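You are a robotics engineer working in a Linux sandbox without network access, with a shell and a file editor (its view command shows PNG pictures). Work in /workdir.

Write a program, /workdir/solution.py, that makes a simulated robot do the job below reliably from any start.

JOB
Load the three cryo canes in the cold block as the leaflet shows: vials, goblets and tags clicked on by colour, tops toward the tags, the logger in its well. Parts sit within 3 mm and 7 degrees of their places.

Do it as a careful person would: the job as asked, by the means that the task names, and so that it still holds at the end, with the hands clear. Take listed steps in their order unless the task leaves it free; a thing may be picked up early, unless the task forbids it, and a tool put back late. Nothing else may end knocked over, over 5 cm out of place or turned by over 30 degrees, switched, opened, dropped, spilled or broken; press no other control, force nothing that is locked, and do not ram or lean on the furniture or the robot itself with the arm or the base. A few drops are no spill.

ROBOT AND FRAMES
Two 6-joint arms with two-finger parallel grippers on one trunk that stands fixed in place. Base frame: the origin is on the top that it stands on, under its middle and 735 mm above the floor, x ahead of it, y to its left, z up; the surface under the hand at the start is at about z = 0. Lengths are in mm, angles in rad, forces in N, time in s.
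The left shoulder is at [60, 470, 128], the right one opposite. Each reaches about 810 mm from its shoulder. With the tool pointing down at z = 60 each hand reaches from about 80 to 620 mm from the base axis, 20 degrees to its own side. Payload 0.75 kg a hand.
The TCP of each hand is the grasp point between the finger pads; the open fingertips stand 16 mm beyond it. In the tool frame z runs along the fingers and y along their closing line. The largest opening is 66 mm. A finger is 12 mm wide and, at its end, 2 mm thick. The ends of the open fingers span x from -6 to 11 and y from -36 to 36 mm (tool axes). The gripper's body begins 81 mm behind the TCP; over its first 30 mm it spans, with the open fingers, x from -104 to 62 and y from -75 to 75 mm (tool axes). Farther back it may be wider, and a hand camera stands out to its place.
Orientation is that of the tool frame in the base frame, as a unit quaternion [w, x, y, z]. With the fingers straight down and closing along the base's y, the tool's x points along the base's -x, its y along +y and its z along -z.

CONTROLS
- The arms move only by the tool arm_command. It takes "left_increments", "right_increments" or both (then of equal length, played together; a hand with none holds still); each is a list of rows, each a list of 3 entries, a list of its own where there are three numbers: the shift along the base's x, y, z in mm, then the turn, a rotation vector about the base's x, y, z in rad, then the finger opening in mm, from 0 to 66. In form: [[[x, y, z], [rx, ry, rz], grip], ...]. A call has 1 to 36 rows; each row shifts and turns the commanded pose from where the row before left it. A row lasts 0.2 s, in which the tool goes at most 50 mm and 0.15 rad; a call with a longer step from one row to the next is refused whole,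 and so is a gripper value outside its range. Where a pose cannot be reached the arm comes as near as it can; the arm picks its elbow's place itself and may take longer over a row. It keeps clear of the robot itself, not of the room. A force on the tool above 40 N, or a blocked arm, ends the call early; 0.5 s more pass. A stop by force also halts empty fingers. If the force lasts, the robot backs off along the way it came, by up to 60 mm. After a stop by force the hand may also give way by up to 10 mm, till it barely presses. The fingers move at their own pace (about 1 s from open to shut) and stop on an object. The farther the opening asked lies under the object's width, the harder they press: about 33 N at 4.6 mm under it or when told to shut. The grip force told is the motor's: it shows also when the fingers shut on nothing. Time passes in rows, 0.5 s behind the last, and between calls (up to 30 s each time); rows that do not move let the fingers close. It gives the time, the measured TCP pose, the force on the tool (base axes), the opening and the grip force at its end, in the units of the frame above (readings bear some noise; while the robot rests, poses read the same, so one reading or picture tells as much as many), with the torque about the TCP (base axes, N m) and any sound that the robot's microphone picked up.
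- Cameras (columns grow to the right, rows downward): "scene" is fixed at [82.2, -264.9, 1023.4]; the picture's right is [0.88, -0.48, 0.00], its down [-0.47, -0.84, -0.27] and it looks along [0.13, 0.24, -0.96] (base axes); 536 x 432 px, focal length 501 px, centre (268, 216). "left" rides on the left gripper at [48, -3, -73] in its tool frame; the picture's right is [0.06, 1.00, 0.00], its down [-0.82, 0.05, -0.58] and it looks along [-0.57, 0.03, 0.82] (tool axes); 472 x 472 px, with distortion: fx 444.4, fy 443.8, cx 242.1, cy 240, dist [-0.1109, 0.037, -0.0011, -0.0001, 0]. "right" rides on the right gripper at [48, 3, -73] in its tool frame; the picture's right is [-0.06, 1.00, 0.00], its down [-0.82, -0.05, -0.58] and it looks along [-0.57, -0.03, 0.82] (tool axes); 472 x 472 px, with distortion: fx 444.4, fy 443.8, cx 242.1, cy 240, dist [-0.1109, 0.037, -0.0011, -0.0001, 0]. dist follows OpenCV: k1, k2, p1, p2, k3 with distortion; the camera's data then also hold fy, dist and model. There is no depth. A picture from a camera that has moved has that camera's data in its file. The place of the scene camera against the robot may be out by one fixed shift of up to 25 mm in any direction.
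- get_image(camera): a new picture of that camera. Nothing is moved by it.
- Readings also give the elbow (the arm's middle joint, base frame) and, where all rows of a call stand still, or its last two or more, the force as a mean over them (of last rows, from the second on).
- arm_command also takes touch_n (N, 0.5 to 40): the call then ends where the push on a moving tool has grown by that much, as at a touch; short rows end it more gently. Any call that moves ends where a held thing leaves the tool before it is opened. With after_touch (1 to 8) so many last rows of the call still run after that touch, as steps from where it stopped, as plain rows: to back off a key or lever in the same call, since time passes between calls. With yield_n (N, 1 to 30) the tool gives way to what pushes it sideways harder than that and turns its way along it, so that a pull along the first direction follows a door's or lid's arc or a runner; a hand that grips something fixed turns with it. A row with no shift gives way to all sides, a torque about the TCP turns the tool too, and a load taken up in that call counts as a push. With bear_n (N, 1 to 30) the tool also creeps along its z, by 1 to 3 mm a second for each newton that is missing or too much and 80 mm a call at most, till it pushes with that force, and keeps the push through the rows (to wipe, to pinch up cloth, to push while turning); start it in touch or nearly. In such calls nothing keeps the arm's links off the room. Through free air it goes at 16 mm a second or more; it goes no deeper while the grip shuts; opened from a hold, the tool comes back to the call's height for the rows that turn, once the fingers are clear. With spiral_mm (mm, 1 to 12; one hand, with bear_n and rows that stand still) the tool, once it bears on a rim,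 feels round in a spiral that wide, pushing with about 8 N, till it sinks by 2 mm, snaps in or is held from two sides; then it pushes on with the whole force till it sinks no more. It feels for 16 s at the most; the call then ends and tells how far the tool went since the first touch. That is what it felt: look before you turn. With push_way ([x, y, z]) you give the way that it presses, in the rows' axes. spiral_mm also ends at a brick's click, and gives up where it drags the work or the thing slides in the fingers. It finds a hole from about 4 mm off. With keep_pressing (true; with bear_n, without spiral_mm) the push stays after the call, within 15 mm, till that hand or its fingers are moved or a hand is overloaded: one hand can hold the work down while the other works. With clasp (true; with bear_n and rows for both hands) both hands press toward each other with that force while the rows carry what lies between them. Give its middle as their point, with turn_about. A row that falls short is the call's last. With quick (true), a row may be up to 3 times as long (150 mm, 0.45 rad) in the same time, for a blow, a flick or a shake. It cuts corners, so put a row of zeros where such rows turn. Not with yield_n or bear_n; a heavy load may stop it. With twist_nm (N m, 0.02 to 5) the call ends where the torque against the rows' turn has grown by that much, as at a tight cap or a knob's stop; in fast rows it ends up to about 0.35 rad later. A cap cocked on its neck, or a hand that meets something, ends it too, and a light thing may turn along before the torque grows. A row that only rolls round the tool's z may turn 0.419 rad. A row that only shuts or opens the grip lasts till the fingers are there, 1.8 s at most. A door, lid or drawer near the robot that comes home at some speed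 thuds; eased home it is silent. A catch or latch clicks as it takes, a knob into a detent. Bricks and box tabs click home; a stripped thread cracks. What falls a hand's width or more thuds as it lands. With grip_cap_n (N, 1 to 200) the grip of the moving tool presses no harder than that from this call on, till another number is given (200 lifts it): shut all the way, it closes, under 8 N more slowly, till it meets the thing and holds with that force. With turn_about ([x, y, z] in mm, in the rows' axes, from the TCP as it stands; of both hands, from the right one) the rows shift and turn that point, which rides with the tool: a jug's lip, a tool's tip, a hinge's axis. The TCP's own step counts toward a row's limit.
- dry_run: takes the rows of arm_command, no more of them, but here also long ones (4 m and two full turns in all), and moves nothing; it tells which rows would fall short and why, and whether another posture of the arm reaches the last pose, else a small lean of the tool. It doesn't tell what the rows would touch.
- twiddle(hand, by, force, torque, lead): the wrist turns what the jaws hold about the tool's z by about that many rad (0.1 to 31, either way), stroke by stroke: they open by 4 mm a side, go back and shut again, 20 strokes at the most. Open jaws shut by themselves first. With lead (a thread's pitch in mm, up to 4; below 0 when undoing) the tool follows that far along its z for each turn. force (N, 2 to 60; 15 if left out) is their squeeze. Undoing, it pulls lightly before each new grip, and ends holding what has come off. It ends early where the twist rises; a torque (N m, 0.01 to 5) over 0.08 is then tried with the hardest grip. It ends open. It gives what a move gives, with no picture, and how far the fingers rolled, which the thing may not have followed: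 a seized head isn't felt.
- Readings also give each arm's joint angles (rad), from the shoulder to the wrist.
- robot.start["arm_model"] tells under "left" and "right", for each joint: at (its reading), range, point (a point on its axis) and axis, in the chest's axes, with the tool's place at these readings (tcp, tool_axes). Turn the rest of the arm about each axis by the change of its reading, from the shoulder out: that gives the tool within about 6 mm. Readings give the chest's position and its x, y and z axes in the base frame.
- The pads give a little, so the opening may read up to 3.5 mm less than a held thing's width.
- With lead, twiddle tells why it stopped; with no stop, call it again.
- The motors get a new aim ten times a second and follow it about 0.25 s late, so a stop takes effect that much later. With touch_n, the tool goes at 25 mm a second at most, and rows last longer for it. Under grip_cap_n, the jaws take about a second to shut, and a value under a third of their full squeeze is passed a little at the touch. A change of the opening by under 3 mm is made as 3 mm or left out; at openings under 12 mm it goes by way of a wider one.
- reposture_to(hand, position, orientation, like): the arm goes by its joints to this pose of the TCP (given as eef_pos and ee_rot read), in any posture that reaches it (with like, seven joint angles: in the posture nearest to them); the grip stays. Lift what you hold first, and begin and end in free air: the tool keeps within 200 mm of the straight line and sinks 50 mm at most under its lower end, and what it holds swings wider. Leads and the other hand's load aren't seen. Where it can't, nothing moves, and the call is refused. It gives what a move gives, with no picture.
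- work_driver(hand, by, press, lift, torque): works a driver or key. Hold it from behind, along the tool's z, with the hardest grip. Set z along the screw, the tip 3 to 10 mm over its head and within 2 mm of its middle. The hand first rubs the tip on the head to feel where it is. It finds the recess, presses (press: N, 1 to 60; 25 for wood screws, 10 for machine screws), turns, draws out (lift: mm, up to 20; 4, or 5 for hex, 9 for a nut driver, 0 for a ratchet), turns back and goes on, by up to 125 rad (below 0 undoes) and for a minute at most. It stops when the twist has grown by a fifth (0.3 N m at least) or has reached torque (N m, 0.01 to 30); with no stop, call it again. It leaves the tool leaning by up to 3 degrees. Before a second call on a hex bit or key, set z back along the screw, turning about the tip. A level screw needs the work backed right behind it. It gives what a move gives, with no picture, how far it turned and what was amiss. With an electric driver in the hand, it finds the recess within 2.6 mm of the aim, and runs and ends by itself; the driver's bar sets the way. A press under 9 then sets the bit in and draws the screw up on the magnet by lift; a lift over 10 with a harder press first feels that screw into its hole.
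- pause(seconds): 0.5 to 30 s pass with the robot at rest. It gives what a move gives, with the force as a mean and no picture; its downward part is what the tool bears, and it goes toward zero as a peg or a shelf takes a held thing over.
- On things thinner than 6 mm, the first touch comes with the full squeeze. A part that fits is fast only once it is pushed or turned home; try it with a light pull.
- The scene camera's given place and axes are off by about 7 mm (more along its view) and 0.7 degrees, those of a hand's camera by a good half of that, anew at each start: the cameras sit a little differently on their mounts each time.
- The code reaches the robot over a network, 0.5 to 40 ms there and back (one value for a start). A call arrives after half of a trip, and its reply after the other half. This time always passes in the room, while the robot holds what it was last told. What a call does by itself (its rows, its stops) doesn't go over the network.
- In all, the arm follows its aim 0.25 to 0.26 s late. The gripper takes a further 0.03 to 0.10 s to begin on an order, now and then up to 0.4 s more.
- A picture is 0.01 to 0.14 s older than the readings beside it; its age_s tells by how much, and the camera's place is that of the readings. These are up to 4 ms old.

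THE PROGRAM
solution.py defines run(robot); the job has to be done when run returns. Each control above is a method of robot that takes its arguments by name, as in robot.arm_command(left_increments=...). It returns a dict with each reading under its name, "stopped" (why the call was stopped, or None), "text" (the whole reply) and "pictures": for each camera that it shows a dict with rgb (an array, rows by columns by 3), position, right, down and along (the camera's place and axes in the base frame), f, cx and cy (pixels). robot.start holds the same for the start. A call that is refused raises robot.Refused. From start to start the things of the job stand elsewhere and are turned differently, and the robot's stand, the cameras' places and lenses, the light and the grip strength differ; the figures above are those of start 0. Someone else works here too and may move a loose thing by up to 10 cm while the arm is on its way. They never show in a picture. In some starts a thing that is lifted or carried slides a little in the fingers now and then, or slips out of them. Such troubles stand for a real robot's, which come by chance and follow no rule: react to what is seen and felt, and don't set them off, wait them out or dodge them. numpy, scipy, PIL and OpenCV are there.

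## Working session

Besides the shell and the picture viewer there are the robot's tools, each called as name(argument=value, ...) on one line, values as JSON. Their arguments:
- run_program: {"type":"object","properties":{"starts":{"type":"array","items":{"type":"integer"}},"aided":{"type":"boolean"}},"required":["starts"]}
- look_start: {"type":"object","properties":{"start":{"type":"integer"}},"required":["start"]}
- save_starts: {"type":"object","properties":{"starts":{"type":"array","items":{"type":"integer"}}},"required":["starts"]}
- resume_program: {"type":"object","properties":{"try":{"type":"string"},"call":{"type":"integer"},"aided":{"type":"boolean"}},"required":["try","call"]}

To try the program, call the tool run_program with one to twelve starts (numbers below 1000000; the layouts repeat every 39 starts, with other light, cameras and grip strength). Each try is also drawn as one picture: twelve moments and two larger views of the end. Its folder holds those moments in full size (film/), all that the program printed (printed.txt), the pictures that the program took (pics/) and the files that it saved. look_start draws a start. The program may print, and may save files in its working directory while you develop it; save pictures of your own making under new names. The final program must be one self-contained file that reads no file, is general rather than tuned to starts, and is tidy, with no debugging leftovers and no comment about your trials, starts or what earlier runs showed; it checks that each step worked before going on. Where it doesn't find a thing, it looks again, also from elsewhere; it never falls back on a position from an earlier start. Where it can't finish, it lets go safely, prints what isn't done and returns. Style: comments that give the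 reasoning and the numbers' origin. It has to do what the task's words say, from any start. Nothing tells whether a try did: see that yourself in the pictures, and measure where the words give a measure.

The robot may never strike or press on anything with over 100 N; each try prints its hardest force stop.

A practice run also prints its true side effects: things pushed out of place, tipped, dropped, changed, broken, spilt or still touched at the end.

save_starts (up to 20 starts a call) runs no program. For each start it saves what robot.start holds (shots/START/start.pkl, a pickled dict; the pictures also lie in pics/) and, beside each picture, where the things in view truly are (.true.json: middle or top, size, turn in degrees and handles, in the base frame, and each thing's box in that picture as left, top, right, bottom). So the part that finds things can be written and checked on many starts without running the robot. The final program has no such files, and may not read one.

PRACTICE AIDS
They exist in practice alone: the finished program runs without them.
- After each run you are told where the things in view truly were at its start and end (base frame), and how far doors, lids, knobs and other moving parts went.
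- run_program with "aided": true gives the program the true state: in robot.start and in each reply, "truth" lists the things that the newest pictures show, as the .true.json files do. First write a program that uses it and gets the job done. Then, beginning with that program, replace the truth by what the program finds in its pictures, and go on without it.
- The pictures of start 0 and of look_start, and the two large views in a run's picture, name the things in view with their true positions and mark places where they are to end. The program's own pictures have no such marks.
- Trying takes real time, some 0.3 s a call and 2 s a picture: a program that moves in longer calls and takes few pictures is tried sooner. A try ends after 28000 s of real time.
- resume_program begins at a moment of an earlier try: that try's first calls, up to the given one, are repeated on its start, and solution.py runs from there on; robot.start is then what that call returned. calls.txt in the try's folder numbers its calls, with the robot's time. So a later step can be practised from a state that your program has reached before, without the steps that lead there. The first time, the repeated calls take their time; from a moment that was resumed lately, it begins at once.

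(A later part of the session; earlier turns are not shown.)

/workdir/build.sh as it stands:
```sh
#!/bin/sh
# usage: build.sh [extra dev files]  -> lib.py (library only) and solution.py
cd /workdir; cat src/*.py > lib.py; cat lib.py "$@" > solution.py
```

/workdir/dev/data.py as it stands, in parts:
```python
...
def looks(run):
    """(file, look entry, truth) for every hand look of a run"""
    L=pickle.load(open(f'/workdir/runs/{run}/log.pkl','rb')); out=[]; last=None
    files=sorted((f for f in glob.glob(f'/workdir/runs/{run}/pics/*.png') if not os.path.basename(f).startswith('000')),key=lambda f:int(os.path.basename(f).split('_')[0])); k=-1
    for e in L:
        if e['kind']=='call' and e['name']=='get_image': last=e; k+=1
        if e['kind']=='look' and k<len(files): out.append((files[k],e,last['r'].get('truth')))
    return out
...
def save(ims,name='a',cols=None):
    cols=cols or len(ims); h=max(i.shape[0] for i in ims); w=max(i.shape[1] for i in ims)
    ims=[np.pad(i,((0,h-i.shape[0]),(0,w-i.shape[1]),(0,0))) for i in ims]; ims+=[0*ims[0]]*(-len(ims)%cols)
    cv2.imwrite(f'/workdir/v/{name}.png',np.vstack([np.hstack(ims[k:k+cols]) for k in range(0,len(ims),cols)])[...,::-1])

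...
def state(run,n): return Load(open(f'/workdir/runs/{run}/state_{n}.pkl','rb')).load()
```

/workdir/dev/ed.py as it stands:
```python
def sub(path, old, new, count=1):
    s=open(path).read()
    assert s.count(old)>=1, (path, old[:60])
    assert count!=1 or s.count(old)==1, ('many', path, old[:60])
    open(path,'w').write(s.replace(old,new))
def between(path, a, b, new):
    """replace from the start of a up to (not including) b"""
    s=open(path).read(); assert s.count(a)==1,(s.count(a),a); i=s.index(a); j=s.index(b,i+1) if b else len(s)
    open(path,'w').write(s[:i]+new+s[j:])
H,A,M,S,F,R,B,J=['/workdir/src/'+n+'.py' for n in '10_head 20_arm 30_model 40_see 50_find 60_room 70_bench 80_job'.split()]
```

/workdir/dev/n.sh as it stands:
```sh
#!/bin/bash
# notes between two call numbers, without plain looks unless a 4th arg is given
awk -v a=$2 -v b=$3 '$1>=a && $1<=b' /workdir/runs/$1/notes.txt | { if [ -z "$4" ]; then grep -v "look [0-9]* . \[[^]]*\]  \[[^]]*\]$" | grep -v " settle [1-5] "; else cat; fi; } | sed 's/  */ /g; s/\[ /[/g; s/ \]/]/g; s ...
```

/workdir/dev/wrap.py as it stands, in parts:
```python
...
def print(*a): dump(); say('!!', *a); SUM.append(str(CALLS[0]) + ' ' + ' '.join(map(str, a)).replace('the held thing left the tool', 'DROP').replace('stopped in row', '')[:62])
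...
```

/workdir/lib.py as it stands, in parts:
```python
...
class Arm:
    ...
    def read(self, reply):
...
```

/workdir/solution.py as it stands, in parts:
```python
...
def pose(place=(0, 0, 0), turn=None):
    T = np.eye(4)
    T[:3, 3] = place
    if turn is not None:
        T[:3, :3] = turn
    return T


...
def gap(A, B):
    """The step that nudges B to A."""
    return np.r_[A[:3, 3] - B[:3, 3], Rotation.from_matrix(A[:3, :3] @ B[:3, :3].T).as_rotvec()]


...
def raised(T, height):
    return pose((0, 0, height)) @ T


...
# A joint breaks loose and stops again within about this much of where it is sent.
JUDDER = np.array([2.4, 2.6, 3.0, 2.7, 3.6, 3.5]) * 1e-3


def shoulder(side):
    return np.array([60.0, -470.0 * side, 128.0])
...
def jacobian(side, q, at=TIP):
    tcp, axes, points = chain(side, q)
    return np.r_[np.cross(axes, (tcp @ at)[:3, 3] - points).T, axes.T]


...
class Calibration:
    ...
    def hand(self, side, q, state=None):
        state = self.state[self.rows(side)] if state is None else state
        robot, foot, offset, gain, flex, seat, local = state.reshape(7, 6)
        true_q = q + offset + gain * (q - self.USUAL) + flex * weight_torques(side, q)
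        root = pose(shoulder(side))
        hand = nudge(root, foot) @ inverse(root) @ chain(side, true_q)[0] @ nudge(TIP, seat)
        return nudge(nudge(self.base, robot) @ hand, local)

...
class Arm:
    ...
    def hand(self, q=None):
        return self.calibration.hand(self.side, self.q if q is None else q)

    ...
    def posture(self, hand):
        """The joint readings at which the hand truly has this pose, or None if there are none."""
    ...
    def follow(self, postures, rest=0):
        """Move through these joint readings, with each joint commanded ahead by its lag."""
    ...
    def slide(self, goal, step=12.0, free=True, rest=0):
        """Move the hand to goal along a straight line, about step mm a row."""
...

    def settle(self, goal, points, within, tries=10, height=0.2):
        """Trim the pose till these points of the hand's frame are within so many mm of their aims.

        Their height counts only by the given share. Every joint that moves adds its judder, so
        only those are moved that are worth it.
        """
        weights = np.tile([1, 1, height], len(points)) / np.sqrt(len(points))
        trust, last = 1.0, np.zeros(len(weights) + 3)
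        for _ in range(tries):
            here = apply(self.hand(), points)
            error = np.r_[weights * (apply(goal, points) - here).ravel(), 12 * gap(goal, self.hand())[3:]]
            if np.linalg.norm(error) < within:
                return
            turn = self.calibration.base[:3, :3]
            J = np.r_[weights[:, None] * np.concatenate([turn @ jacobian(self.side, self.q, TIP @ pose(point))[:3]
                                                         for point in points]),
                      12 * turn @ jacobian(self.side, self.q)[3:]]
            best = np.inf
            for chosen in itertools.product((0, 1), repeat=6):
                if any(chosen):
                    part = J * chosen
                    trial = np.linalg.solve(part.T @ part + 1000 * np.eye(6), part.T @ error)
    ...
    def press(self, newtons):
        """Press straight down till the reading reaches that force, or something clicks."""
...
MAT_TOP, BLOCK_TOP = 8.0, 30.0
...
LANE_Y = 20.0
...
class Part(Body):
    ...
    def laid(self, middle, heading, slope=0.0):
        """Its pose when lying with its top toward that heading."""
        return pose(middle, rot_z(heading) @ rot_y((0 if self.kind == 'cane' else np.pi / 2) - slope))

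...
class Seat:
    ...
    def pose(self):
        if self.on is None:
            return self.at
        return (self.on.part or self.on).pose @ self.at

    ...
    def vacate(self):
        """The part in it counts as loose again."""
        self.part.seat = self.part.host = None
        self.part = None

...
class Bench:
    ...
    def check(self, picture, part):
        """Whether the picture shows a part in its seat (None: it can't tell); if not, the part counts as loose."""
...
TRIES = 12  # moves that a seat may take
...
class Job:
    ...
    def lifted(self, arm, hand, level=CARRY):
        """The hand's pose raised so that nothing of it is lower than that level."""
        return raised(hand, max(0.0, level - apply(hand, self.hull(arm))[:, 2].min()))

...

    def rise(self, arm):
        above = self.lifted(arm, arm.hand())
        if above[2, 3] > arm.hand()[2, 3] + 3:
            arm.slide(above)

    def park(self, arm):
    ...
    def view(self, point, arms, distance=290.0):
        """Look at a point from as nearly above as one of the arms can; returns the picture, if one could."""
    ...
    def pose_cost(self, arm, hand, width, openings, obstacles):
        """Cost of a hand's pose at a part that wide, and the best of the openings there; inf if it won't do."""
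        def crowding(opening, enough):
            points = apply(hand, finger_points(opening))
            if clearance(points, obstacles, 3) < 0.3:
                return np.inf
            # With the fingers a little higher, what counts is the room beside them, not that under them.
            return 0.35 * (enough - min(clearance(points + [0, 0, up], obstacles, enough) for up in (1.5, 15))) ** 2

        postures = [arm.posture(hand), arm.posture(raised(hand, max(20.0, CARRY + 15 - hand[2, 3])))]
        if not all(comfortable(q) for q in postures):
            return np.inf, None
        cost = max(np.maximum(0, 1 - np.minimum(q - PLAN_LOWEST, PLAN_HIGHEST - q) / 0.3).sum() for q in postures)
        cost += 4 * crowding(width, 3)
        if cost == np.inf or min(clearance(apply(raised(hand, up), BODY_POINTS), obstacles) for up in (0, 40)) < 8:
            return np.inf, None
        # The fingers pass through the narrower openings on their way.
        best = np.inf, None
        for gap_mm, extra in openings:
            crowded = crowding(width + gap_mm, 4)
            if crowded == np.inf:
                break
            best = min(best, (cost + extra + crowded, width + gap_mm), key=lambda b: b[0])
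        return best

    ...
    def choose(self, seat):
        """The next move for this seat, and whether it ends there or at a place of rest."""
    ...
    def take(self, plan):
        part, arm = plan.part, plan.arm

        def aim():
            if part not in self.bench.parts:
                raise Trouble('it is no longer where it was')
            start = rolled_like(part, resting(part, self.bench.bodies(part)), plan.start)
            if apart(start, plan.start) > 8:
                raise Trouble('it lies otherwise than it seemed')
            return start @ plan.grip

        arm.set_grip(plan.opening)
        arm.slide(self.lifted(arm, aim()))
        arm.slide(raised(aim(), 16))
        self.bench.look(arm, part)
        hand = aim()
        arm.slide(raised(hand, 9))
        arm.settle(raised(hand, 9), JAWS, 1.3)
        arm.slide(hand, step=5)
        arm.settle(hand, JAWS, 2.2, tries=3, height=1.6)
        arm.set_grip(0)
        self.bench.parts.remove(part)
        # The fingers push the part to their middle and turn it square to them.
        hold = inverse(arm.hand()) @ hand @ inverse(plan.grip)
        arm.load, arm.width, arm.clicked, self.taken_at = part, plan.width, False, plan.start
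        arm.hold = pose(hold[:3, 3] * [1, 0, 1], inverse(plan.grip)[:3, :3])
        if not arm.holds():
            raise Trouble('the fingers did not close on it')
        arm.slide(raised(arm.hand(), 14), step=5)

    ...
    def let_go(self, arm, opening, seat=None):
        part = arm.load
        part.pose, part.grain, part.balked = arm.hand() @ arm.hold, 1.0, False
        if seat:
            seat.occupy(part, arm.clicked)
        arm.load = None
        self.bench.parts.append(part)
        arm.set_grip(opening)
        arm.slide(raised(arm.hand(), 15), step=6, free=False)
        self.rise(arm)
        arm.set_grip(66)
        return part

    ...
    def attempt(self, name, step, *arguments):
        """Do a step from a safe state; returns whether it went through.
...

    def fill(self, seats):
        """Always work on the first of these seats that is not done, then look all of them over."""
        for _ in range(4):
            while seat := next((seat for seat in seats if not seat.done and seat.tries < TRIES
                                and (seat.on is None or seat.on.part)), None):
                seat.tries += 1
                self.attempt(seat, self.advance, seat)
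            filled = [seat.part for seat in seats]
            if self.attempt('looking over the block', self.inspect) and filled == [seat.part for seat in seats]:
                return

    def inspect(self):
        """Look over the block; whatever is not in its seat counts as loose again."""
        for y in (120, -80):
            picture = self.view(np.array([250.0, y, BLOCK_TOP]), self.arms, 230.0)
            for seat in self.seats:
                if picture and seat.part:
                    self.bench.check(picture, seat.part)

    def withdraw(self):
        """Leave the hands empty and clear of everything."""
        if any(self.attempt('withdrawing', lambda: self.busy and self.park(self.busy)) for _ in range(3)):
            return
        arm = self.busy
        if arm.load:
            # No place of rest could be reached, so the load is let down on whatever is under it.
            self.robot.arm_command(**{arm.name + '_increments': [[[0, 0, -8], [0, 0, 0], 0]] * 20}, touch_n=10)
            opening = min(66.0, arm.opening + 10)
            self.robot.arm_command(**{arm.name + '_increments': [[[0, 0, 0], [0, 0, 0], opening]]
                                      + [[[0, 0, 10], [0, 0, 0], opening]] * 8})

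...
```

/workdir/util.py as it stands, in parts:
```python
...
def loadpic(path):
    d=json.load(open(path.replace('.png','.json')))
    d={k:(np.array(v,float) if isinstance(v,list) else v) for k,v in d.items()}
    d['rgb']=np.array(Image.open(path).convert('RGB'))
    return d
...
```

```bash
cd /workdir; export OMP_NUM_THREADS=1 OPENBLAS_NUM_THREADS=1; PYTHONPATH=dev python - <<'E'
from ed import *
sub(A,'''    def settle(self, goal, points, within, tries=10, height=0.2):''','''    def lift(self, height, step=12.0, free=True):
        """Raise the hand. At the end of the arm's reach or of a joint's range, it may lean as it rises."""
        goal = raised(self.hand(), height)
        if all(self.posture(hand) is not None for hand in (self.hand(), goal)):
            return self.slide(goal, step, free)
        way = np.linalg.lstsq(jacobian(self.side, self.q)[:3], [0, 0, height], rcond=None)[0]
        self.follow(np.linspace(self.q, self.q + way, int(height / step) + 2)[1:])

    def settle(self, goal, points, within, tries=10, height=0.2):''')
sub(A,'''            if np.linalg.norm(error) < within:
                return
''','''            if np.linalg.norm(error) < within or self.force[2] > RESTING:
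                return
''')
sub(A,'''JUDDER = np.array([2.4, 2.6, 3.0, 2.7, 3.6, 3.5]) * 1e-3
''','''JUDDER = np.array([2.4, 2.6, 3.0, 2.7, 3.6, 3.5]) * 1e-3
# Friction alone makes no greater upward force; beyond it the hand rests on something, and trimming would only press.
RESTING = 13.0
''')
sub(J,'''    def rise(self, arm):
        above = self.lifted(arm, arm.hand())
        if above[2, 3] > arm.hand()[2, 3] + 3:
            arm.slide(above)
''','''    def rise(self, arm):
        lacking = self.lifted(arm, arm.hand())[2, 3] - arm.hand()[2, 3]
        if lacking > 3:
            arm.lift(lacking)
''')
sub(J,"arm.slide(raised(arm.hand(), 14), step=5)","arm.lift(14, step=5)")
sub(J,"arm.slide(raised(arm.hand(), 15), step=6, free=False)","arm.lift(15, step=6, free=False)",count=2)
sub(J,'''        cost += 4 * crowding(width, 3)
''','''        # A nearly stretched arm cannot be trimmed finely.
        cost += 40 * max(0.0, 0.75 - postures[0][2]) + 4 * crowding(width, 3)
''')
between(J,"    def fill(self, seats):","    def withdraw(self):",'''    def fill(self, seats):
        """Always work on the first of these seats that is not done; then look them over, up to three times."""
        for last in (False, False, False, True):
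            while seat := next((seat for seat in seats if not seat.done and seat.tries < TRIES
                                and (seat.on is None or seat.on.part)), None):
                seat.tries += 1
                self.attempt(seat, self.advance, seat)
            filled = [seat.part for seat in seats]
            if last or self.attempt('looking over the block', self.inspect) and filled == [seat.part for seat in seats]:
                return

    def inspect(self):
        """Look over each half of the block; whatever is not in its seat counts as loose again."""
        for side in (1, -1):
            picture = self.view(np.array([250.0, LANE_Y + 100 * side, BLOCK_TOP]), self.arms, 230.0)
            for seat in self.seats:
                # The other half is seen too much from the side to judge by.
                if picture and seat.part and side * (seat.pose[1, 3] - LANE_Y) > -15:
                    self.bench.check(picture, seat.part)

''')
E
./build.sh; cp final_026.py.keep solution.py; grep -n "raised(arm.hand\|raised(self.hand" src/*.py; cd dev; cat > t62.py <<'E'
from data import *
J=state('027_start211',733); a=J.busy
for h in (21,50):
    way=np.linalg.lstsq(jacobian(a.side,a.q)[:3],[0,0,h],rcond=None)[0]; print(way, gap(a.hand(a.q+way),a.hand())*[1,1,1,57,57,57])
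class R:
    def dry_run(s,**k): return {}
for arm in J.arms: arm.robot=R()
import time
seat=J.seats[13]; print(seat); g=seat.part; seat.vacate(); g.pose=g.laid(np.array([255,-293,14.2]),np.radians(182))
J.search=lambda s:[g]
t=time.time(); p,d=J.choose(seat); print(p.cost,d,p.arm.name,p.grip[:3,3],p.arm.posture(p.end@p.grip),time.time()-t,[round(np.degrees(np.arccos(min(1, -(at @ p.grip)[2, 2])))) for at in (p.start, p.end)])
E
python t62.py
```

```text
src/20_arm.py:295:        goal = raised(self.hand(), height)
[-0.   -0.03 -0.    0.    0.02 -0.  ] [-0.23 -0.15 21.11  1.08 -0.42  0.08]
[-0.   -0.08 -0.01  0.    0.04 -0.  ] [-0.99 -1.46 50.12  2.58 -1.    0.18]
green goblet no. 1
6.304781282767273 True right [ -2.7    0.   -17.28] [1.17 0.88 0.78 0.1  1.27 2.74] 35.131369829177856 [15, 15]
```

```bash
cd /workdir; ./build.sh dev/wrap.py; python -c "import ast;ast.parse(open('solution.py').read())"; awk 'length>120' lib.py; df -h . | tail -1
```

```text
/dev/vda        252G  4.6G   77G   6% /
```

run_program(starts=[312,313,314,315,316,318,321,322,326,334,339,340], aided=true)

```text
start 312: the program ran to its end; ended at 1087 s after 746 calls; force stops 1, the hardest at 43 N; side effects: none; picture: runs/028_start312/film.png
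truly, at the start (base frame, mm): red cane middle [325.0, -325.0, 22.0], turned 180.0 degrees; blue cane middle [325.0, -365.0, 22.0], turned 180.0 degrees; green cane middle [325.0, -285.0, 22.0], turned 180.0 degrees; temperature logger middle [419.0, -230.0, 31.0], turned -72.0 degrees; red vial middle [180.0, 167.0, 14.0], turned -125.0 degrees; red vial middle [272.0, 215.0, 14.0], turned 90.0 degrees; red vial middle [314.0, 135.0, 14.0], turned -90.0 degrees; red vial middle [382.0, 223.0, 14.0], turned 108.0 degrees; red vial middle [425.0, 197.0, 14.0], turned 102.0 degrees; blue vial middle [175.0, 255.0, 14.0], turned -23.0 degrees; blue vial middle [273.0, 120.0, 14.0], turned 90.0 degrees; blue vial middle [314.0, 215.0, 14.0], turned -90.0 degrees; blue vial middle [379.0, 141.0, 14.0], turned 86.0 degrees; blue vial middle [456.0, 141.0, 14.0], turned -21.0 degrees; straw goblet middle [243.0, -424.0, 14.0], turned 35.0 degrees; straw goblet middle [397.0, -415.0, 14.0], turned 180.0 degrees
truly, at the end (base frame, mm): red cane middle [205.0, -80.0, 36.0], turned -90.0 degrees; blue cane middle [241.0, -79.0, 36.0], turned -90.0 degrees; green cane middle [277.0, -80.0, 36.0], turned -90.0 degrees; temperature logger middle [308.0, -205.0, 53.0], turned -72.0 degrees; red vial middle [205.0, 18.0, 38.0], turned -90.0 degrees; red vial middle [205.0, -88.0, 38.0], turned -90.0 degrees; red vial middle [205.0, -35.0, 38.0], turned -90.0 degrees; red vial middle [204.0, -194.0, 38.0], turned -90.0 degrees; red vial middle [205.0, -141.0, 38.0], turned -90.0 degrees; blue vial middle [241.0, -34.0, 38.0], turned -90.0 degrees; blue vial middle [241.0, -193.0, 38.0], turned -90.0 degrees; blue vial middle [241.0, 19.0, 38.0], turned -90.0 degrees; blue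 vial middle [241.0, -140.0, 38.0], turned -90.0 degrees; blue vial middle [241.0, -87.0, 38.0], turned -90.0 degrees; straw goblet middle [277.0, -148.0, 38.0], turned -89.0 degrees; straw goblet middle [277.0, -20.0, 38.0], turned -90.0 degrees
real 1499 cpu 170 calls 746 ['421 blue vial no. 4 tamped True']

start 313: the program ran to its end; ended at 796 s after 679 calls; force stops 0; side effects: none; picture: runs/028_start313/film.png
truly, at the start (base frame, mm): red cane middle [325.0, -225.0, 22.0], turned 180.0 degrees; blue cane middle [325.0, -265.0, 22.0], turned 180.0 degrees; green cane middle [325.0, -185.0, 22.0], turned 180.0 degrees; temperature logger middle [456.0, -85.0, 31.0], turned -12.0 degrees; red vial middle [176.0, 268.0, 14.0], turned 76.0 degrees; red vial middle [272.0, 315.0, 14.0], turned 90.0 degrees; red vial middle [314.0, 235.0, 14.0], turned -90.0 degrees; red vial middle [338.0, 344.0, 14.0], turned 2.0 degrees; red vial middle [398.0, 315.0, 14.0], turned -90.0 degrees; blue vial middle [223.0, 360.0, 14.0], turned 165.0 degrees; blue vial middle [272.0, 235.0, 14.0], turned -90.0 degrees; blue vial middle [288.0, 396.0, 14.0], turned -153.0 degrees; blue vial middle [356.0, 235.0, 14.0], turned 90.0 degrees; blue vial middle [402.0, 204.0, 14.0], turned 25.0 degrees; straw goblet middle [245.0, -369.0, 13.0], turned 95.0 degrees; straw goblet middle [397.0, -315.0, 14.0], turned 180.0 degrees
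truly, at the end (base frame, mm): red cane middle [205.0, 21.0, 36.0], turned -90.0 degrees; blue cane middle [241.0, 21.0, 36.0], turned -90.0 degrees; green cane middle [277.0, 19.0, 36.0], turned -90.0 degrees; temperature logger middle [308.0, -105.0, 53.0], turned -72.0 degrees; red vial middle [205.0, 119.0, 38.0], turned -90.0 degrees; red vial middle [205.0, 13.0, 38.0], turned -91.0 degrees; red vial middle [205.0, 66.0, 38.0], turned -90.0 degrees; red vial middle [205.0, -93.0, 38.0], turned -90.0 degrees; red vial middle [205.0, -40.0, 38.0], turned -90.0 degrees; blue vial middle [241.0, -40.0, 38.0], turned -90.0 degrees; blue vial middle [241.0, 119.0, 38.0], turned -90.0 degrees; blue vial middle [241.0, 13.0, 38.0], turned -90.0 degrees; blue vial middle [241.0, 66.0, 38.0], turned -90.0 degrees; blue vial middle [241.0, -93.0, 38.0], turned -90.0 degrees; straw goblet middle [277.0, 79.0, 38.0], turned -89.0 degrees; straw goblet middle [277.0, -49.0, 38.0], turned -90.0 degrees
real 1083 cpu 86 calls 679 []

start 314: the program ran to its end; ended at 1027 s after 691 calls; force stops 0; side effects: none; picture: runs/028_start314/film.png
truly, at the start (base frame, mm): red cane middle [325.0, -325.0, 22.0], turned 180.0 degrees; blue cane middle [325.0, -365.0, 22.0], turned 180.0 degrees; green cane middle [325.0, -285.0, 22.0], turned 180.0 degrees; temperature logger middle [410.0, -212.0, 31.0], turned -4.0 degrees; red vial middle [137.0, 126.0, 6.0], turned -92.0 degrees; red vial middle [247.0, 297.0, 14.0], turned -169.0 degrees; red vial middle [314.0, 135.0, 14.0], turned -90.0 degrees; red vial middle [356.0, 215.0, 14.0], turned -90.0 degrees; red vial middle [407.0, 308.0, 12.0], turned 80.0 degrees; blue vial middle [196.0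, 244.0, 14.0], turned 25.0 degrees; blue vial middle [272.0, 135.0, 14.0], turned -90.0 degrees; blue vial middle [296.0, 210.0, 14.0], turned -89.0 degrees; blue vial middle [356.0, 135.0, 14.0], turned 90.0 degrees; blue vial middle [398.0, 135.0, 14.0], turned -90.0 degrees; straw goblet middle [255.0, -493.0, 11.0], turned 117.0 degrees; straw goblet middle [403.0, -457.0, 14.0], turned 129.0 degrees
truly, at the end (base frame, mm): red cane middle [205.0, -80.0, 36.0], turned -90.0 degrees; blue cane middle [241.0, -81.0, 36.0], turned -90.0 degrees; green cane middle [277.0, -81.0, 36.0], turned -90.0 degrees; temperature logger middle [308.0, -206.0, 53.0], turned -4.0 degrees; red vial middle [205.0, 18.0, 38.0], turned -90.0 degrees; red vial middle [204.0, -194.0, 38.0], turned -90.0 degrees; red vial middle [205.0, -35.0, 38.0], turned -90.0 degrees; red vial middle [205.0, -88.0, 38.0], turned -90.0 degrees; red vial middle [205.0, -141.0, 38.0], turned -90.0 degrees; blue vial middle [241.0, -195.0, 38.0], turned -90.0 degrees; blue vial middle [241.0, 17.0, 38.0], turned -90.0 degrees; blue vial middle [241.0, -89.0, 38.0], turned -90.0 degrees; blue vial middle [241.0, -36.0, 38.0], turned -90.0 degrees; blue vial middle [241.0, -142.0, 38.0], turned -90.0 degrees; straw goblet middle [277.0, -149.0, 38.0], turned -90.0 degrees; straw goblet middle [277.0, -21.0, 38.0], turned -90.0 degrees
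real 1304 cpu 127 calls 691 ['625 blue tag tamped True']

start 315: the program ran to its end; ended at 770 s after 578 calls; force stops 0; side effects: none; picture: runs/028_start315/film.png
truly, at the start (base frame, mm): red cane middle [325.0, -225.0, 22.0], turned 180.0 degrees; blue cane middle [325.0, -265.0, 22.0], turned 180.0 degrees; green cane middle [325.0, -185.0, 22.0], turned 180.0 degrees; temperature logger middle [383.0, 1.0, 31.0], turned -147.0 degrees; red vial middle [162.0, 256.0, 12.0], turned 178.0 degrees; red vial middle [257.0, 377.0, 14.0], turned -161.0 degrees; red vial middle [314.0, 235.0, 14.0], turned -90.0 degrees; red vial middle [356.0, 315.0, 14.0], turned -90.0 degrees; red vial middle [388.0, 376.0, 14.0], turned -119.0 degrees; blue vial middle [194.0, 318.0, 14.0], turned 78.0 degrees; blue vial middle [272.0, 235.0, 14.0], turned -90.0 degrees; blue vial middle [301.0, 316.0, 14.0], turned -36.0 degrees; blue vial middle [356.0, 235.0, 14.0], turned 90.0 degrees; blue vial middle [398.0, 235.0, 14.0], turned -90.0 degrees; straw goblet middle [257.0, -315.0, 14.0], turned 180.0 degrees; straw goblet middle [397.0, -315.0, 14.0], turned 180.0 degrees
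truly, at the end (base frame, mm): red cane middle [204.0, 21.0, 36.0], turned -90.0 degrees; blue cane middle [241.0, 21.0, 36.0], turned -90.0 degrees; green cane middle [277.0, 20.0, 36.0], turned -90.0 degrees; temperature logger middle [308.0, -104.0, 53.0], turned -128.0 degrees; red vial middle [204.0, -93.0, 38.0], turned -90.0 degrees; red vial middle [204.0, 13.0, 38.0], turned -90.0 degrees; red vial middle [204.0, 119.0, 38.0], turned -89.0 degrees; red vial middle [204.0, 66.0, 38.0], turned -90.0 degrees; red vial middle [204.0, -40.0, 38.0], turned -90.0 degrees; blue vial middle [241.0, -40.0, 38.0], turned -90.0 degrees; blue vial middle [241.0, 119.0, 38.0], turned -90.0 degrees; blue vial middle [240.0, -93.0, 38.0], turned -90.0 degrees; blue vial middle [241.0, 66.0, 38.0], turned -90.0 degrees; blue vial middle [241.0, 13.0, 38.0], turned -90.0 degrees; straw goblet middle [277.0, 80.0, 38.0], turned -90.0 degrees; straw goblet middle [277.0, -48.0, 38.0], turned -90.0 degrees
real 1060 cpu 87 calls 578 ['541 logger: it is no longer where it was']

start 316: the program ran to its end; ended at 912 s after 863 calls; force stops 0; side effects: none; picture: runs/028_start316/film.png
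truly, at the start (base frame, mm): red cane middle [325.0, -225.0, 22.0], turned 180.0 degrees; blue cane middle [325.0, -265.0, 22.0], turned 180.0 degrees; green cane middle [325.0, -185.0, 22.0], turned 180.0 degrees; temperature logger middle [438.0, -103.0, 31.0], turned -2.0 degrees; red vial middle [230.0, 235.0, 14.0], turned -90.0 degrees; red vial middle [272.0, 315.0, 14.0], turned 90.0 degrees; red vial middle [314.0, 235.0, 14.0], turned -90.0 degrees; red vial middle [352.0, 369.0, 14.0], turned 68.0 degrees; red vial middle [393.0, 393.0, 14.0], turned -106.0 degrees; blue vial middle [216.0, 382.0, 14.0], turned -115.0 degrees; blue vial middle [272.0, 235.0, 14.0], turned -90.0 degrees; blue vial middle [296.0, 383.0, 14.0], turned 170.0 degrees; blue vial middle [356.0, 235.0, 14.0], turned 90.0 degrees; blue vial middle [516.0, 226.0, 6.0], turned 36.0 degrees; straw goblet middle [201.0, -346.0, 14.0], turned -170.0 degrees; straw goblet middle [374.0, -368.0, 13.0], turned 88.0 degrees
truly, at the end (base frame, mm): red cane middle [205.0, 19.0, 36.0], turned -90.0 degrees; blue cane middle [240.0, 19.0, 36.0], turned -90.0 degrees; green cane middle [278.0, 19.0, 36.0], turned -90.0 degrees; temperature logger middle [309.0, -106.0, 53.0], turned -2.0 degrees; red vial middle [205.0, 117.0, 38.0], turned -90.0 degrees; red vial middle [205.0, 11.0, 38.0], turned -90.0 degrees; red vial middle [205.0, 64.0, 38.0], turned -90.0 degrees; red vial middle [205.0, -42.0, 38.0], turned -90.0 degrees; red vial middle [204.0, -95.0, 38.0], turned -90.0 degrees; blue vial middle [240.0, 11.0, 38.0], turned -90.0 degrees; blue vial middle [240.0, 117.0, 38.0], turned -90.0 degrees; blue vial middle [240.0, -42.0, 38.0], turned -90.0 degrees; blue vial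 middle [240.0, 64.0, 38.0], turned -90.0 degrees; blue vial middle [241.0, -95.0, 38.0], turned -90.0 degrees; straw goblet middle [278.0, -49.0, 38.0], turned -90.0 degrees; straw goblet middle [278.0, 79.0, 38.0], turned -90.0 degrees
real 1196 cpu 102 calls 863 []

start 318: the program ran to its end; ended at 839 s after 811 calls; force stops 1, the hardest at 40 N; side effects: none; picture: runs/028_start318/film.png
truly, at the start (base frame, mm): red cane middle [325.0, -225.0, 22.0], turned 180.0 degrees; blue cane middle [325.0, -265.0, 22.0], turned 180.0 degrees; green cane middle [325.0, -185.0, 22.0], turned 180.0 degrees; temperature logger middle [449.0, -79.0, 31.0], turned -9.0 degrees; red vial middle [228.0, 202.0, 14.0], turned -9.0 degrees; red vial middle [272.0, 315.0, 14.0], turned 90.0 degrees; red vial middle [314.0, 235.0, 14.0], turned -90.0 degrees; red vial middle [334.0, 368.0, 14.0], turned -170.0 degrees; red vial middle [430.0, 393.0, 14.0], turned -107.0 degrees; blue vial middle [217.0, 388.0, 14.0], turned -32.0 degrees; blue vial middle [272.0, 235.0, 14.0], turned -90.0 degrees; blue vial middle [314.0, 315.0, 14.0], turned -90.0 degrees; blue vial middle [356.0, 235.0, 14.0], turned 90.0 degrees; blue vial middle [464.0, 293.0, 14.0], turned -40.0 degrees; straw goblet middle [252.0, -382.0, 12.0], turned -72.0 degrees; straw goblet middle [459.0, -366.0, 14.0], turned -73.0 degrees
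truly, at the end (base frame, mm): red cane middle [205.0, 21.0, 36.0], turned -90.0 degrees; blue cane middle [240.0, 21.0, 36.0], turned -90.0 degrees; green cane middle [277.0, 21.0, 36.0], turned -90.0 degrees; temperature logger middle [307.0, -105.0, 53.0], turned -69.0 degrees; red vial middle [205.0, -93.0, 38.0], turned -90.0 degrees; red vial middle [204.0, 66.0, 38.0], turned -90.0 degrees; red vial middle [204.0, 119.0, 38.0], turned -90.0 degrees; red vial middle [205.0, 13.0, 38.0], turned -90.0 degrees; red vial middle [205.0, -40.0, 38.0], turned -90.0 degrees; blue vial middle [240.0, -93.0, 38.0], turned -90.0 degrees; blue vial middle [240.0, 119.0, 38.0], turned -90.0 degrees; blue vial middle [240.0, 13.0, 38.0], turned -90.0 degrees; blue vial middle [240.0, 66.0, 38.0], turned -90.0 degrees; blue vial middle [240.0, -40.0, 38.0], turned -90.0 degrees; straw goblet middle [277.0, 81.0, 38.0], turned -90.0 degrees; straw goblet middle [277.0, -47.0, 38.0], turned -90.0 degrees
real 1129 cpu 87 calls 811 ['257 red vial no. 5 tamped True', '666 red tag: it is no longer where it was', '670 red tag: it is no longer where it was']

start 321: the program ran to its end; ended at 925 s after 727 calls; force stops 0; side effects: none; picture: runs/028_start321/film.png
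truly, at the start (base frame, mm): red cane middle [325.0, -225.0, 22.0], turned 180.0 degrees; blue cane middle [325.0, -265.0, 22.0], turned 180.0 degrees; green cane middle [325.0, -185.0, 22.0], turned 180.0 degrees; temperature logger middle [447.0, -98.0, 31.0], turned -100.0 degrees; red vial middle [188.0, 258.0, 14.0], turned 65.0 degrees; red vial middle [285.0, 412.0, 12.0], turned 108.0 degrees; red vial middle [314.0, 235.0, 14.0], turned -90.0 degrees; red vial middle [380.0, 303.0, 14.0], turned 70.0 degrees; red vial middle [413.0, 397.0, 14.0], turned -167.0 degrees; blue vial middle [173.0, 339.0, 14.0], turned 102.0 degrees; blue vial middle [268.0, 205.0, 14.0], turned -174.0 degrees; blue vial middle [321.0, 397.0, 14.0], turned 164.0 degrees; blue vial middle [356.0, 235.0, 14.0], turned 90.0 degrees; blue vial middle [464.0, 278.0, 14.0], turned -14.0 degrees; straw goblet middle [257.0, -371.0, 13.0], turned -58.0 degrees; straw goblet middle [448.0, -343.0, 14.0], turned 156.0 degrees
truly, at the end (base frame, mm): red cane middle [205.0, 21.0, 36.0], turned -90.0 degrees; blue cane middle [241.0, 21.0, 36.0], turned -90.0 degrees; green cane middle [278.0, 19.0, 36.0], turned -90.0 degrees; temperature logger middle [308.0, -105.0, 53.0], turned -119.0 degrees; red vial middle [204.0, 119.0, 38.0], turned -90.0 degrees; red vial middle [205.0, -40.0, 38.0], turned -90.0 degrees; red vial middle [205.0, 66.0, 38.0], turned -90.0 degrees; red vial middle [205.0, -93.0, 38.0], turned -90.0 degrees; red vial middle [205.0, 13.0, 38.0], turned -90.0 degrees; blue vial middle [241.0, 13.0, 38.0], turned -90.0 degrees; blue vial middle [241.0, -93.0, 38.0], turned -90.0 degrees; blue vial middle [241.0, 66.0, 38.0], turned -90.0 degrees; blue vial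 middle [241.0, 119.0, 38.0], turned -90.0 degrees; blue vial middle [241.0, -40.0, 38.0], turned -90.0 degrees; straw goblet middle [278.0, -49.0, 38.0], turned -90.0 degrees; straw goblet middle [278.0, 79.0, 38.0], turned -89.0 degrees
real 1219 cpu 117 calls 727 []

start 322: the program ran to its end; ended at 906 s after 667 calls; force stops 0; side effects: none; picture: runs/028_start322/film.png
truly, at the start (base frame, mm): red cane middle [325.0, -325.0, 22.0], turned 180.0 degrees; blue cane middle [325.0, -365.0, 22.0], turned 180.0 degrees; green cane middle [325.0, -285.0, 22.0], turned 180.0 degrees; temperature logger middle [435.0, -162.0, 31.0], turned 156.0 degrees; red vial middle [230.0, 135.0, 14.0], turned -90.0 degrees; red vial middle [276.0, 185.0, 14.0], turned 0.0 degrees; red vial middle [314.0, 135.0, 14.0], turned -90.0 degrees; red vial middle [356.0, 215.0, 14.0], turned -90.0 degrees; red vial middle [447.0, 267.0, 14.0], turned -105.0 degrees; blue vial middle [219.0, 267.0, 14.0], turned -33.0 degrees; blue vial middle [272.0, 135.0, 14.0], turned -90.0 degrees; blue vial middle [319.0, 293.0, 14.0], turned 110.0 degrees; blue vial middle [367.0, 106.0, 14.0], turned 45.0 degrees; blue vial middle [416.0, 101.0, 14.0], turned 79.0 degrees; straw goblet middle [257.0, -415.0, 14.0], turned 180.0 degrees; straw goblet middle [430.0, -416.0, 15.0], turned -173.0 degrees
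truly, at the end (base frame, mm): red cane middle [206.0, -81.0, 36.0], turned -90.0 degrees; blue cane middle [242.0, -80.0, 36.0], turned -90.0 degrees; green cane middle [277.0, -81.0, 36.0], turned -90.0 degrees; temperature logger middle [308.0, -206.0, 53.0], turned 177.0 degrees; red vial middle [206.0, 17.0, 38.0], turned -90.0 degrees; red vial middle [206.0, -195.0, 38.0], turned -90.0 degrees; red vial middle [206.0, -36.0, 38.0], turned -90.0 degrees; red vial middle [206.0, -89.0, 38.0], turned -90.0 degrees; red vial middle [206.0, -142.0, 38.0], turned -90.0 degrees; blue vial middle [242.0, -88.0, 38.0], turned -90.0 degrees; blue vial middle [242.0, 18.0, 38.0], turned -90.0 degrees; blue vial middle [242.0, -141.0, 38.0], turned -90.0 degrees; blue vial middle [241.0, -194.0, 38.0], turned -90.0 degrees; blue vial middle [242.0, -35.0, 38.0], turned -90.0 degrees; straw goblet middle [278.0, -21.0, 38.0], turned -90.0 degrees; straw goblet middle [277.0, -149.0, 38.0], turned -90.0 degrees
real 1204 cpu 116 calls 667 ['248 red vial no. 5: it is no longer where it was']

start 326: the program ran to its end; ended at 1003 s after 696 calls; force stops 0; side effects: none; picture: runs/028_start326/film.png
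truly, at the start (base frame, mm): red cane middle [325.0, -325.0, 22.0], turned 180.0 degrees; blue cane middle [325.0, -365.0, 22.0], turned 180.0 degrees; green cane middle [325.0, -285.0, 22.0], turned 180.0 degrees; temperature logger middle [464.0, -233.0, 31.0], turned 163.0 degrees; red vial middle [230.0, 135.0, 14.0], turned -90.0 degrees; red vial middle [272.0, 215.0, 14.0], turned 90.0 degrees; red vial middle [314.0, 135.0, 14.0], turned -90.0 degrees; red vial middle [377.0, 281.0, 14.0], turned 90.0 degrees; red vial middle [420.0, 272.0, 14.0], turned 68.0 degrees; blue vial middle [182.0, 196.0, 14.0], turned 67.0 degrees; blue vial middle [272.0, 135.0, 14.0], turned -90.0 degrees; blue vial middle [315.0, 261.0, 14.0], turned 138.0 degrees; blue vial middle [356.0, 135.0, 14.0], turned 90.0 degrees; blue vial middle [464.0, 124.0, 14.0], turned 92.0 degrees; straw goblet middle [311.0, -547.0, 6.0], turned 39.0 degrees; straw goblet middle [397.0, -415.0, 14.0], turned 180.0 degrees
truly, at the end (base frame, mm): red cane middle [205.0, -80.0, 36.0], turned -90.0 degrees; blue cane middle [241.0, -81.0, 36.0], turned -90.0 degrees; green cane middle [277.0, -80.0, 36.0], turned -90.0 degrees; temperature logger middle [308.0, -205.0, 53.0], turned 123.0 degrees; red vial middle [205.0, 18.0, 38.0], turned -90.0 degrees; red vial middle [205.0, -141.0, 38.0], turned -90.0 degrees; red vial middle [205.0, -35.0, 38.0], turned -90.0 degrees; red vial middle [205.0, -194.0, 38.0], turned -90.0 degrees; red vial middle [205.0, -88.0, 38.0], turned -90.0 degrees; blue vial middle [241.0, -142.0, 38.0], turned -90.0 degrees; blue vial middle [241.0, 17.0, 38.0], turned -90.0 degrees; blue vial middle [241.0, -89.0, 38.0], turned -90.0 degrees; blue vial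 middle [241.0, -36.0, 38.0], turned -90.0 degrees; blue vial middle [241.0, -195.0, 38.0], turned -90.0 degrees; straw goblet middle [277.0, -148.0, 38.0], turned -90.0 degrees; straw goblet middle [277.0, -20.0, 38.0], turned -90.0 degrees
real 1325 cpu 130 calls 696 ['524 green goblet no. 2: it is no longer where it was']

start 334: the program ran to its end; ended at 897 s after 924 calls; force stops 0; side effects: none; picture: runs/028_start334/film.png
truly, at the start (base frame, mm): red cane middle [325.0, -175.0, 22.0], turned -180.0 degrees; blue cane middle [325.0, -215.0, 22.0], turned -180.0 degrees; green cane middle [325.0, -135.0, 22.0], turned -180.0 degrees; temperature logger middle [447.0, -36.0, 31.0], turned -124.0 degrees; red vial middle [230.0, 285.0, 14.0], turned -90.0 degrees; red vial middle [272.0, 365.0, 14.0], turned 90.0 degrees; red vial middle [314.0, 285.0, 14.0], turned -90.0 degrees; red vial middle [336.0, 438.0, 14.0], turned -161.0 degrees; red vial middle [426.0, 497.0, 6.0], turned -41.0 degrees; blue vial middle [185.0, 371.0, 14.0], turned 44.0 degrees; blue vial middle [272.0, 285.0, 14.0], turned -90.0 degrees; blue vial middle [314.0, 365.0, 14.0], turned -90.0 degrees; blue vial middle [356.0, 285.0, 14.0], turned 90.0 degrees; blue vial middle [416.0, 303.0, 14.0], turned 83.0 degrees; straw goblet middle [251.0, -320.0, 13.0], turned 118.0 degrees; straw goblet middle [376.0, -367.0, 6.0], turned 137.0 degrees
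truly, at the end (base frame, mm): red cane middle [206.0, 69.0, 36.0], turned -90.0 degrees; blue cane middle [241.0, 71.0, 36.0], turned -90.0 degrees; green cane middle [277.0, 70.0, 36.0], turned -90.0 degrees; temperature logger middle [309.0, -55.0, 53.0], turned -125.0 degrees; red vial middle [206.0, 167.0, 38.0], turned -90.0 degrees; red vial middle [206.0, 61.0, 38.0], turned -90.0 degrees; red vial middle [206.0, 114.0, 38.0], turned -90.0 degrees; red vial middle [206.0, 8.0, 38.0], turned -90.0 degrees; red vial middle [206.0, -45.0, 38.0], turned -90.0 degrees; blue vial middle [241.0, 10.0, 38.0], turned -90.0 degrees; blue vial middle [241.0, 169.0, 38.0], turned -90.0 degrees; blue vial middle [241.0, 63.0, 38.0], turned -90.0 degrees; blue vial middle [241.0, 116.0, 38.0], turned -90.0 degrees; straw goblet middle [277.0, 130.0, 38.0], turned -90.0 degrees; straw goblet middle [277.0, 2.0, 38.0], turned -90.0 degrees; red tag middle [206.0, 205.0, 39.0], turned -48.0 degrees
real 1234 cpu 120 calls 924 ['745 green goblet no. 2: it is no longer where it was', '828 red tag tamped True']

start 339: the program ran to its end; ended at 1103 s after 747 calls; force stops 0; side effects: none; picture: runs/028_start339/film.png
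truly, at the start (base frame, mm): red cane middle [325.0, -425.0, 22.0], turned 180.0 degrees; blue cane middle [325.0, -465.0, 22.0], turned 180.0 degrees; green cane middle [325.0, -385.0, 22.0], turned 180.0 degrees; temperature logger middle [387.0, -319.0, 31.0], turned 76.0 degrees; red vial middle [230.0, 35.0, 14.0], turned -90.0 degrees; red vial middle [274.0, 197.0, 14.0], turned 61.0 degrees; red vial middle [314.0, 35.0, 14.0], turned -90.0 degrees; red vial middle [372.0, 150.0, 14.0], turned -72.0 degrees; red vial middle [429.0, 150.0, 14.0], turned -2.0 degrees; blue vial middle [152.0, 146.0, 11.0], turned 150.0 degrees; blue vial middle [272.0, 35.0, 14.0], turned -90.0 degrees; blue vial middle [314.0, 115.0, 14.0], turned -90.0 degrees; blue vial middle [356.0, 35.0, 14.0], turned 90.0 degrees; blue vial middle [438.0, 60.0, 14.0], turned -15.0 degrees; straw goblet middle [218.0, -545.0, 14.0], turned 49.0 degrees; straw goblet middle [425.0, -537.0, 14.0], turned 166.0 degrees
truly, at the end (base frame, mm): red cane middle [204.0, -181.0, 36.0], turned -90.0 degrees; blue cane middle [241.0, -181.0, 36.0], turned -90.0 degrees; green cane middle [276.0, -181.0, 36.0], turned -90.0 degrees; temperature logger middle [307.0, -306.0, 53.0], turned 96.0 degrees; red vial middle [204.0, -83.0, 38.0], turned -90.0 degrees; red vial middle [204.0, -242.0, 38.0], turned -90.0 degrees; red vial middle [204.0, -136.0, 38.0], turned -90.0 degrees; red vial middle [204.0, -189.0, 38.0], turned -90.0 degrees; red vial middle [204.0, -295.0, 38.0], turned -90.0 degrees; blue vial middle [241.0, -242.0, 38.0], turned -90.0 degrees; blue vial middle [240.0, -83.0, 38.0], turned -90.0 degrees; blue vial middle [241.0, -189.0, 38.0], turned -89.0 degrees; blue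 vial middle [241.0, -136.0, 38.0], turned -90.0 degrees; blue vial middle [241.0, -295.0, 38.0], turned -90.0 degrees; straw goblet middle [276.0, -121.0, 38.0], turned -90.0 degrees; straw goblet middle [276.0, -249.0, 38.0], turned -90.0 degrees
real 1661 cpu 320 calls 747 ['263 red vial no. 4 tamped True', '300 red vial no. 5: the left arm fell short', '481 blue vial no. 4 tamped True']

start 340: the program ran to its end; ended at 860 s after 634 calls; force stops 0; side effects: none; picture: runs/028_start340/film.png
truly, at the start (base frame, mm): red cane middle [325.0, -175.0, 22.0], turned 180.0 degrees; blue cane middle [325.0, -215.0, 22.0], turned 180.0 degrees; green cane middle [325.0, -135.0, 22.0], turned 180.0 degrees; temperature logger middle [390.0, -16.0, 31.0], turned -28.0 degrees; red vial middle [190.0, 348.0, 14.0], turned -169.0 degrees; red vial middle [294.0, 435.0, 14.0], turned 94.0 degrees; red vial middle [314.0, 285.0, 14.0], turned -90.0 degrees; red vial middle [404.0, 394.0, 14.0], turned 0.0 degrees; red vial middle [474.0, 409.0, 14.0], turned -90.0 degrees; blue vial middle [228.0, 444.0, 14.0], turned 171.0 degrees; blue vial middle [272.0, 285.0, 14.0], turned -90.0 degrees; blue vial middle [314.0, 365.0, 14.0], turned -90.0 degrees; blue vial middle [356.0, 285.0, 14.0], turned 90.0 degrees; blue vial middle [418.0, 261.0, 14.0], turned -135.0 degrees; straw goblet middle [313.0, -403.0, 6.0], turned 40.0 degrees; straw goblet middle [380.0, -319.0, 13.0], turned -96.0 degrees
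truly, at the end (base frame, mm): red cane middle [205.0, 71.0, 36.0], turned -90.0 degrees; blue cane middle [241.0, 71.0, 36.0], turned -90.0 degrees; green cane middle [277.0, 70.0, 36.0], turned -90.0 degrees; temperature logger middle [308.0, -55.0, 53.0], turned -108.0 degrees; red vial middle [205.0, 10.0, 38.0], turned -90.0 degrees; red vial middle [205.0, 116.0, 38.0], turned -90.0 degrees; red vial middle [205.0, 169.0, 38.0], turned -90.0 degrees; red vial middle [205.0, -43.0, 38.0], turned -91.0 degrees; red vial middle [205.0, 63.0, 38.0], turned -91.0 degrees; blue vial middle [241.0, 10.0, 38.0], turned -91.0 degrees; blue vial middle [241.0, 169.0, 38.0], turned -91.0 degrees; blue vial middle [241.0, 63.0, 38.0], turned -91.0 degrees; blue vial middle [241.0, 116.0, 38.0], turned -91.0 degrees; blue vial middle [241.0, -43.0, 38.0], turned -90.0 degrees; straw goblet middle [277.0, 130.0, 38.0], turned -90.0 degrees; straw goblet middle [277.0, 2.0, 38.0], turned -90.0 degrees
real 1177 cpu 111 calls 634 []
```

```bash
cd /workdir; cp final_026.py.keep solution.py; cd dev; export OMP_NUM_THREADS=1 OPENBLAS_NUM_THREADS=1; cat tags.py | head -20; python - <<'E'
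from data import *
Ls=looks('028_start334')
for f,e,t in Ls[-2:]: print(f,[(x['name'],np.round(x['centre']).tolist(),round(x['yaw'])) for x in t if 'blue vial' in x['name']])
save([loadpic(f)['rgb'] for f,e,t in Ls[-2:]])
E
W=200 ./n.sh 028_start339 268 310 | cut -c1-220
```

```text
from data import *
ims=[]
for r in sys.argv[1:]:
    LK=looks(r); f,e,t=[x for x in LK if x[1]['pose'][2,3]>200 and x[1]['name']=='left'][-1]; p=picture(f,e)
    im=rect(p,(241,135),0,(58,45),2.5,42); cv2.putText(im,r[4:],(4,215),0,.5,(0,0,0),2); ims.append(im)
    print(r,open(f'/workdir/runs/{r}/notes.txt').read().count('heard snap'),end='; ')
save(ims,cols=4)
/workdir/runs/028_start334/pics/968_left.png [('blue vial', [241.0, 10.0, 38.0], -90), ('blue vial', [241.0, 169.0, 38.0], -90), ('blue vial', [241.0, 63.0, 38.0], -90), ('blue vial', [241.0, 116.0, 38.0], -90), ('blue vial', [241.0, -43.0, 38.0], -90)]
/workdir/runs/028_start334/pics/973_right.png [('blue vial', [241.0, 10.0, 38.0], -90), ('blue vial', [241.0, 169.0, 38.0], -90), ('blue vial', [241.0, 63.0, 38.0], -90), ('blue vial', [241.0, 116.0, 38.0], -90), ('blue vial', [241.0, -43.0, 38.0], -90)]
277 == red vial no. 5 [205. -94.] left from [429. 350. 14.] cost 10.5 RELAY [420. 120. 14.] [-2.6 0. 4.9] 26 lean [22, 23] t 432 37.9
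295 look 56 l [416. 123. 69.] UNLOCATED [-0.1 -0.2 -0.2] hold [-6.6 0.1 -1.2] [67.6 -0.4 -22.4] [0.5 -0.5 -0.2]
298 press 7.0 calls 1 F [6.8 -11.3 11.7] moved [-1.2 1.4 -0.9] at [418.6 119.5 14.1]
300 !! red vial no. 5: the left arm fell short
306 == red vial no. 5 [205. -94.] right from [419. 119. 14.] cost 0.5 direct [2.8 0. 0.] 26 lean [0, 0] t 507 0.1
```

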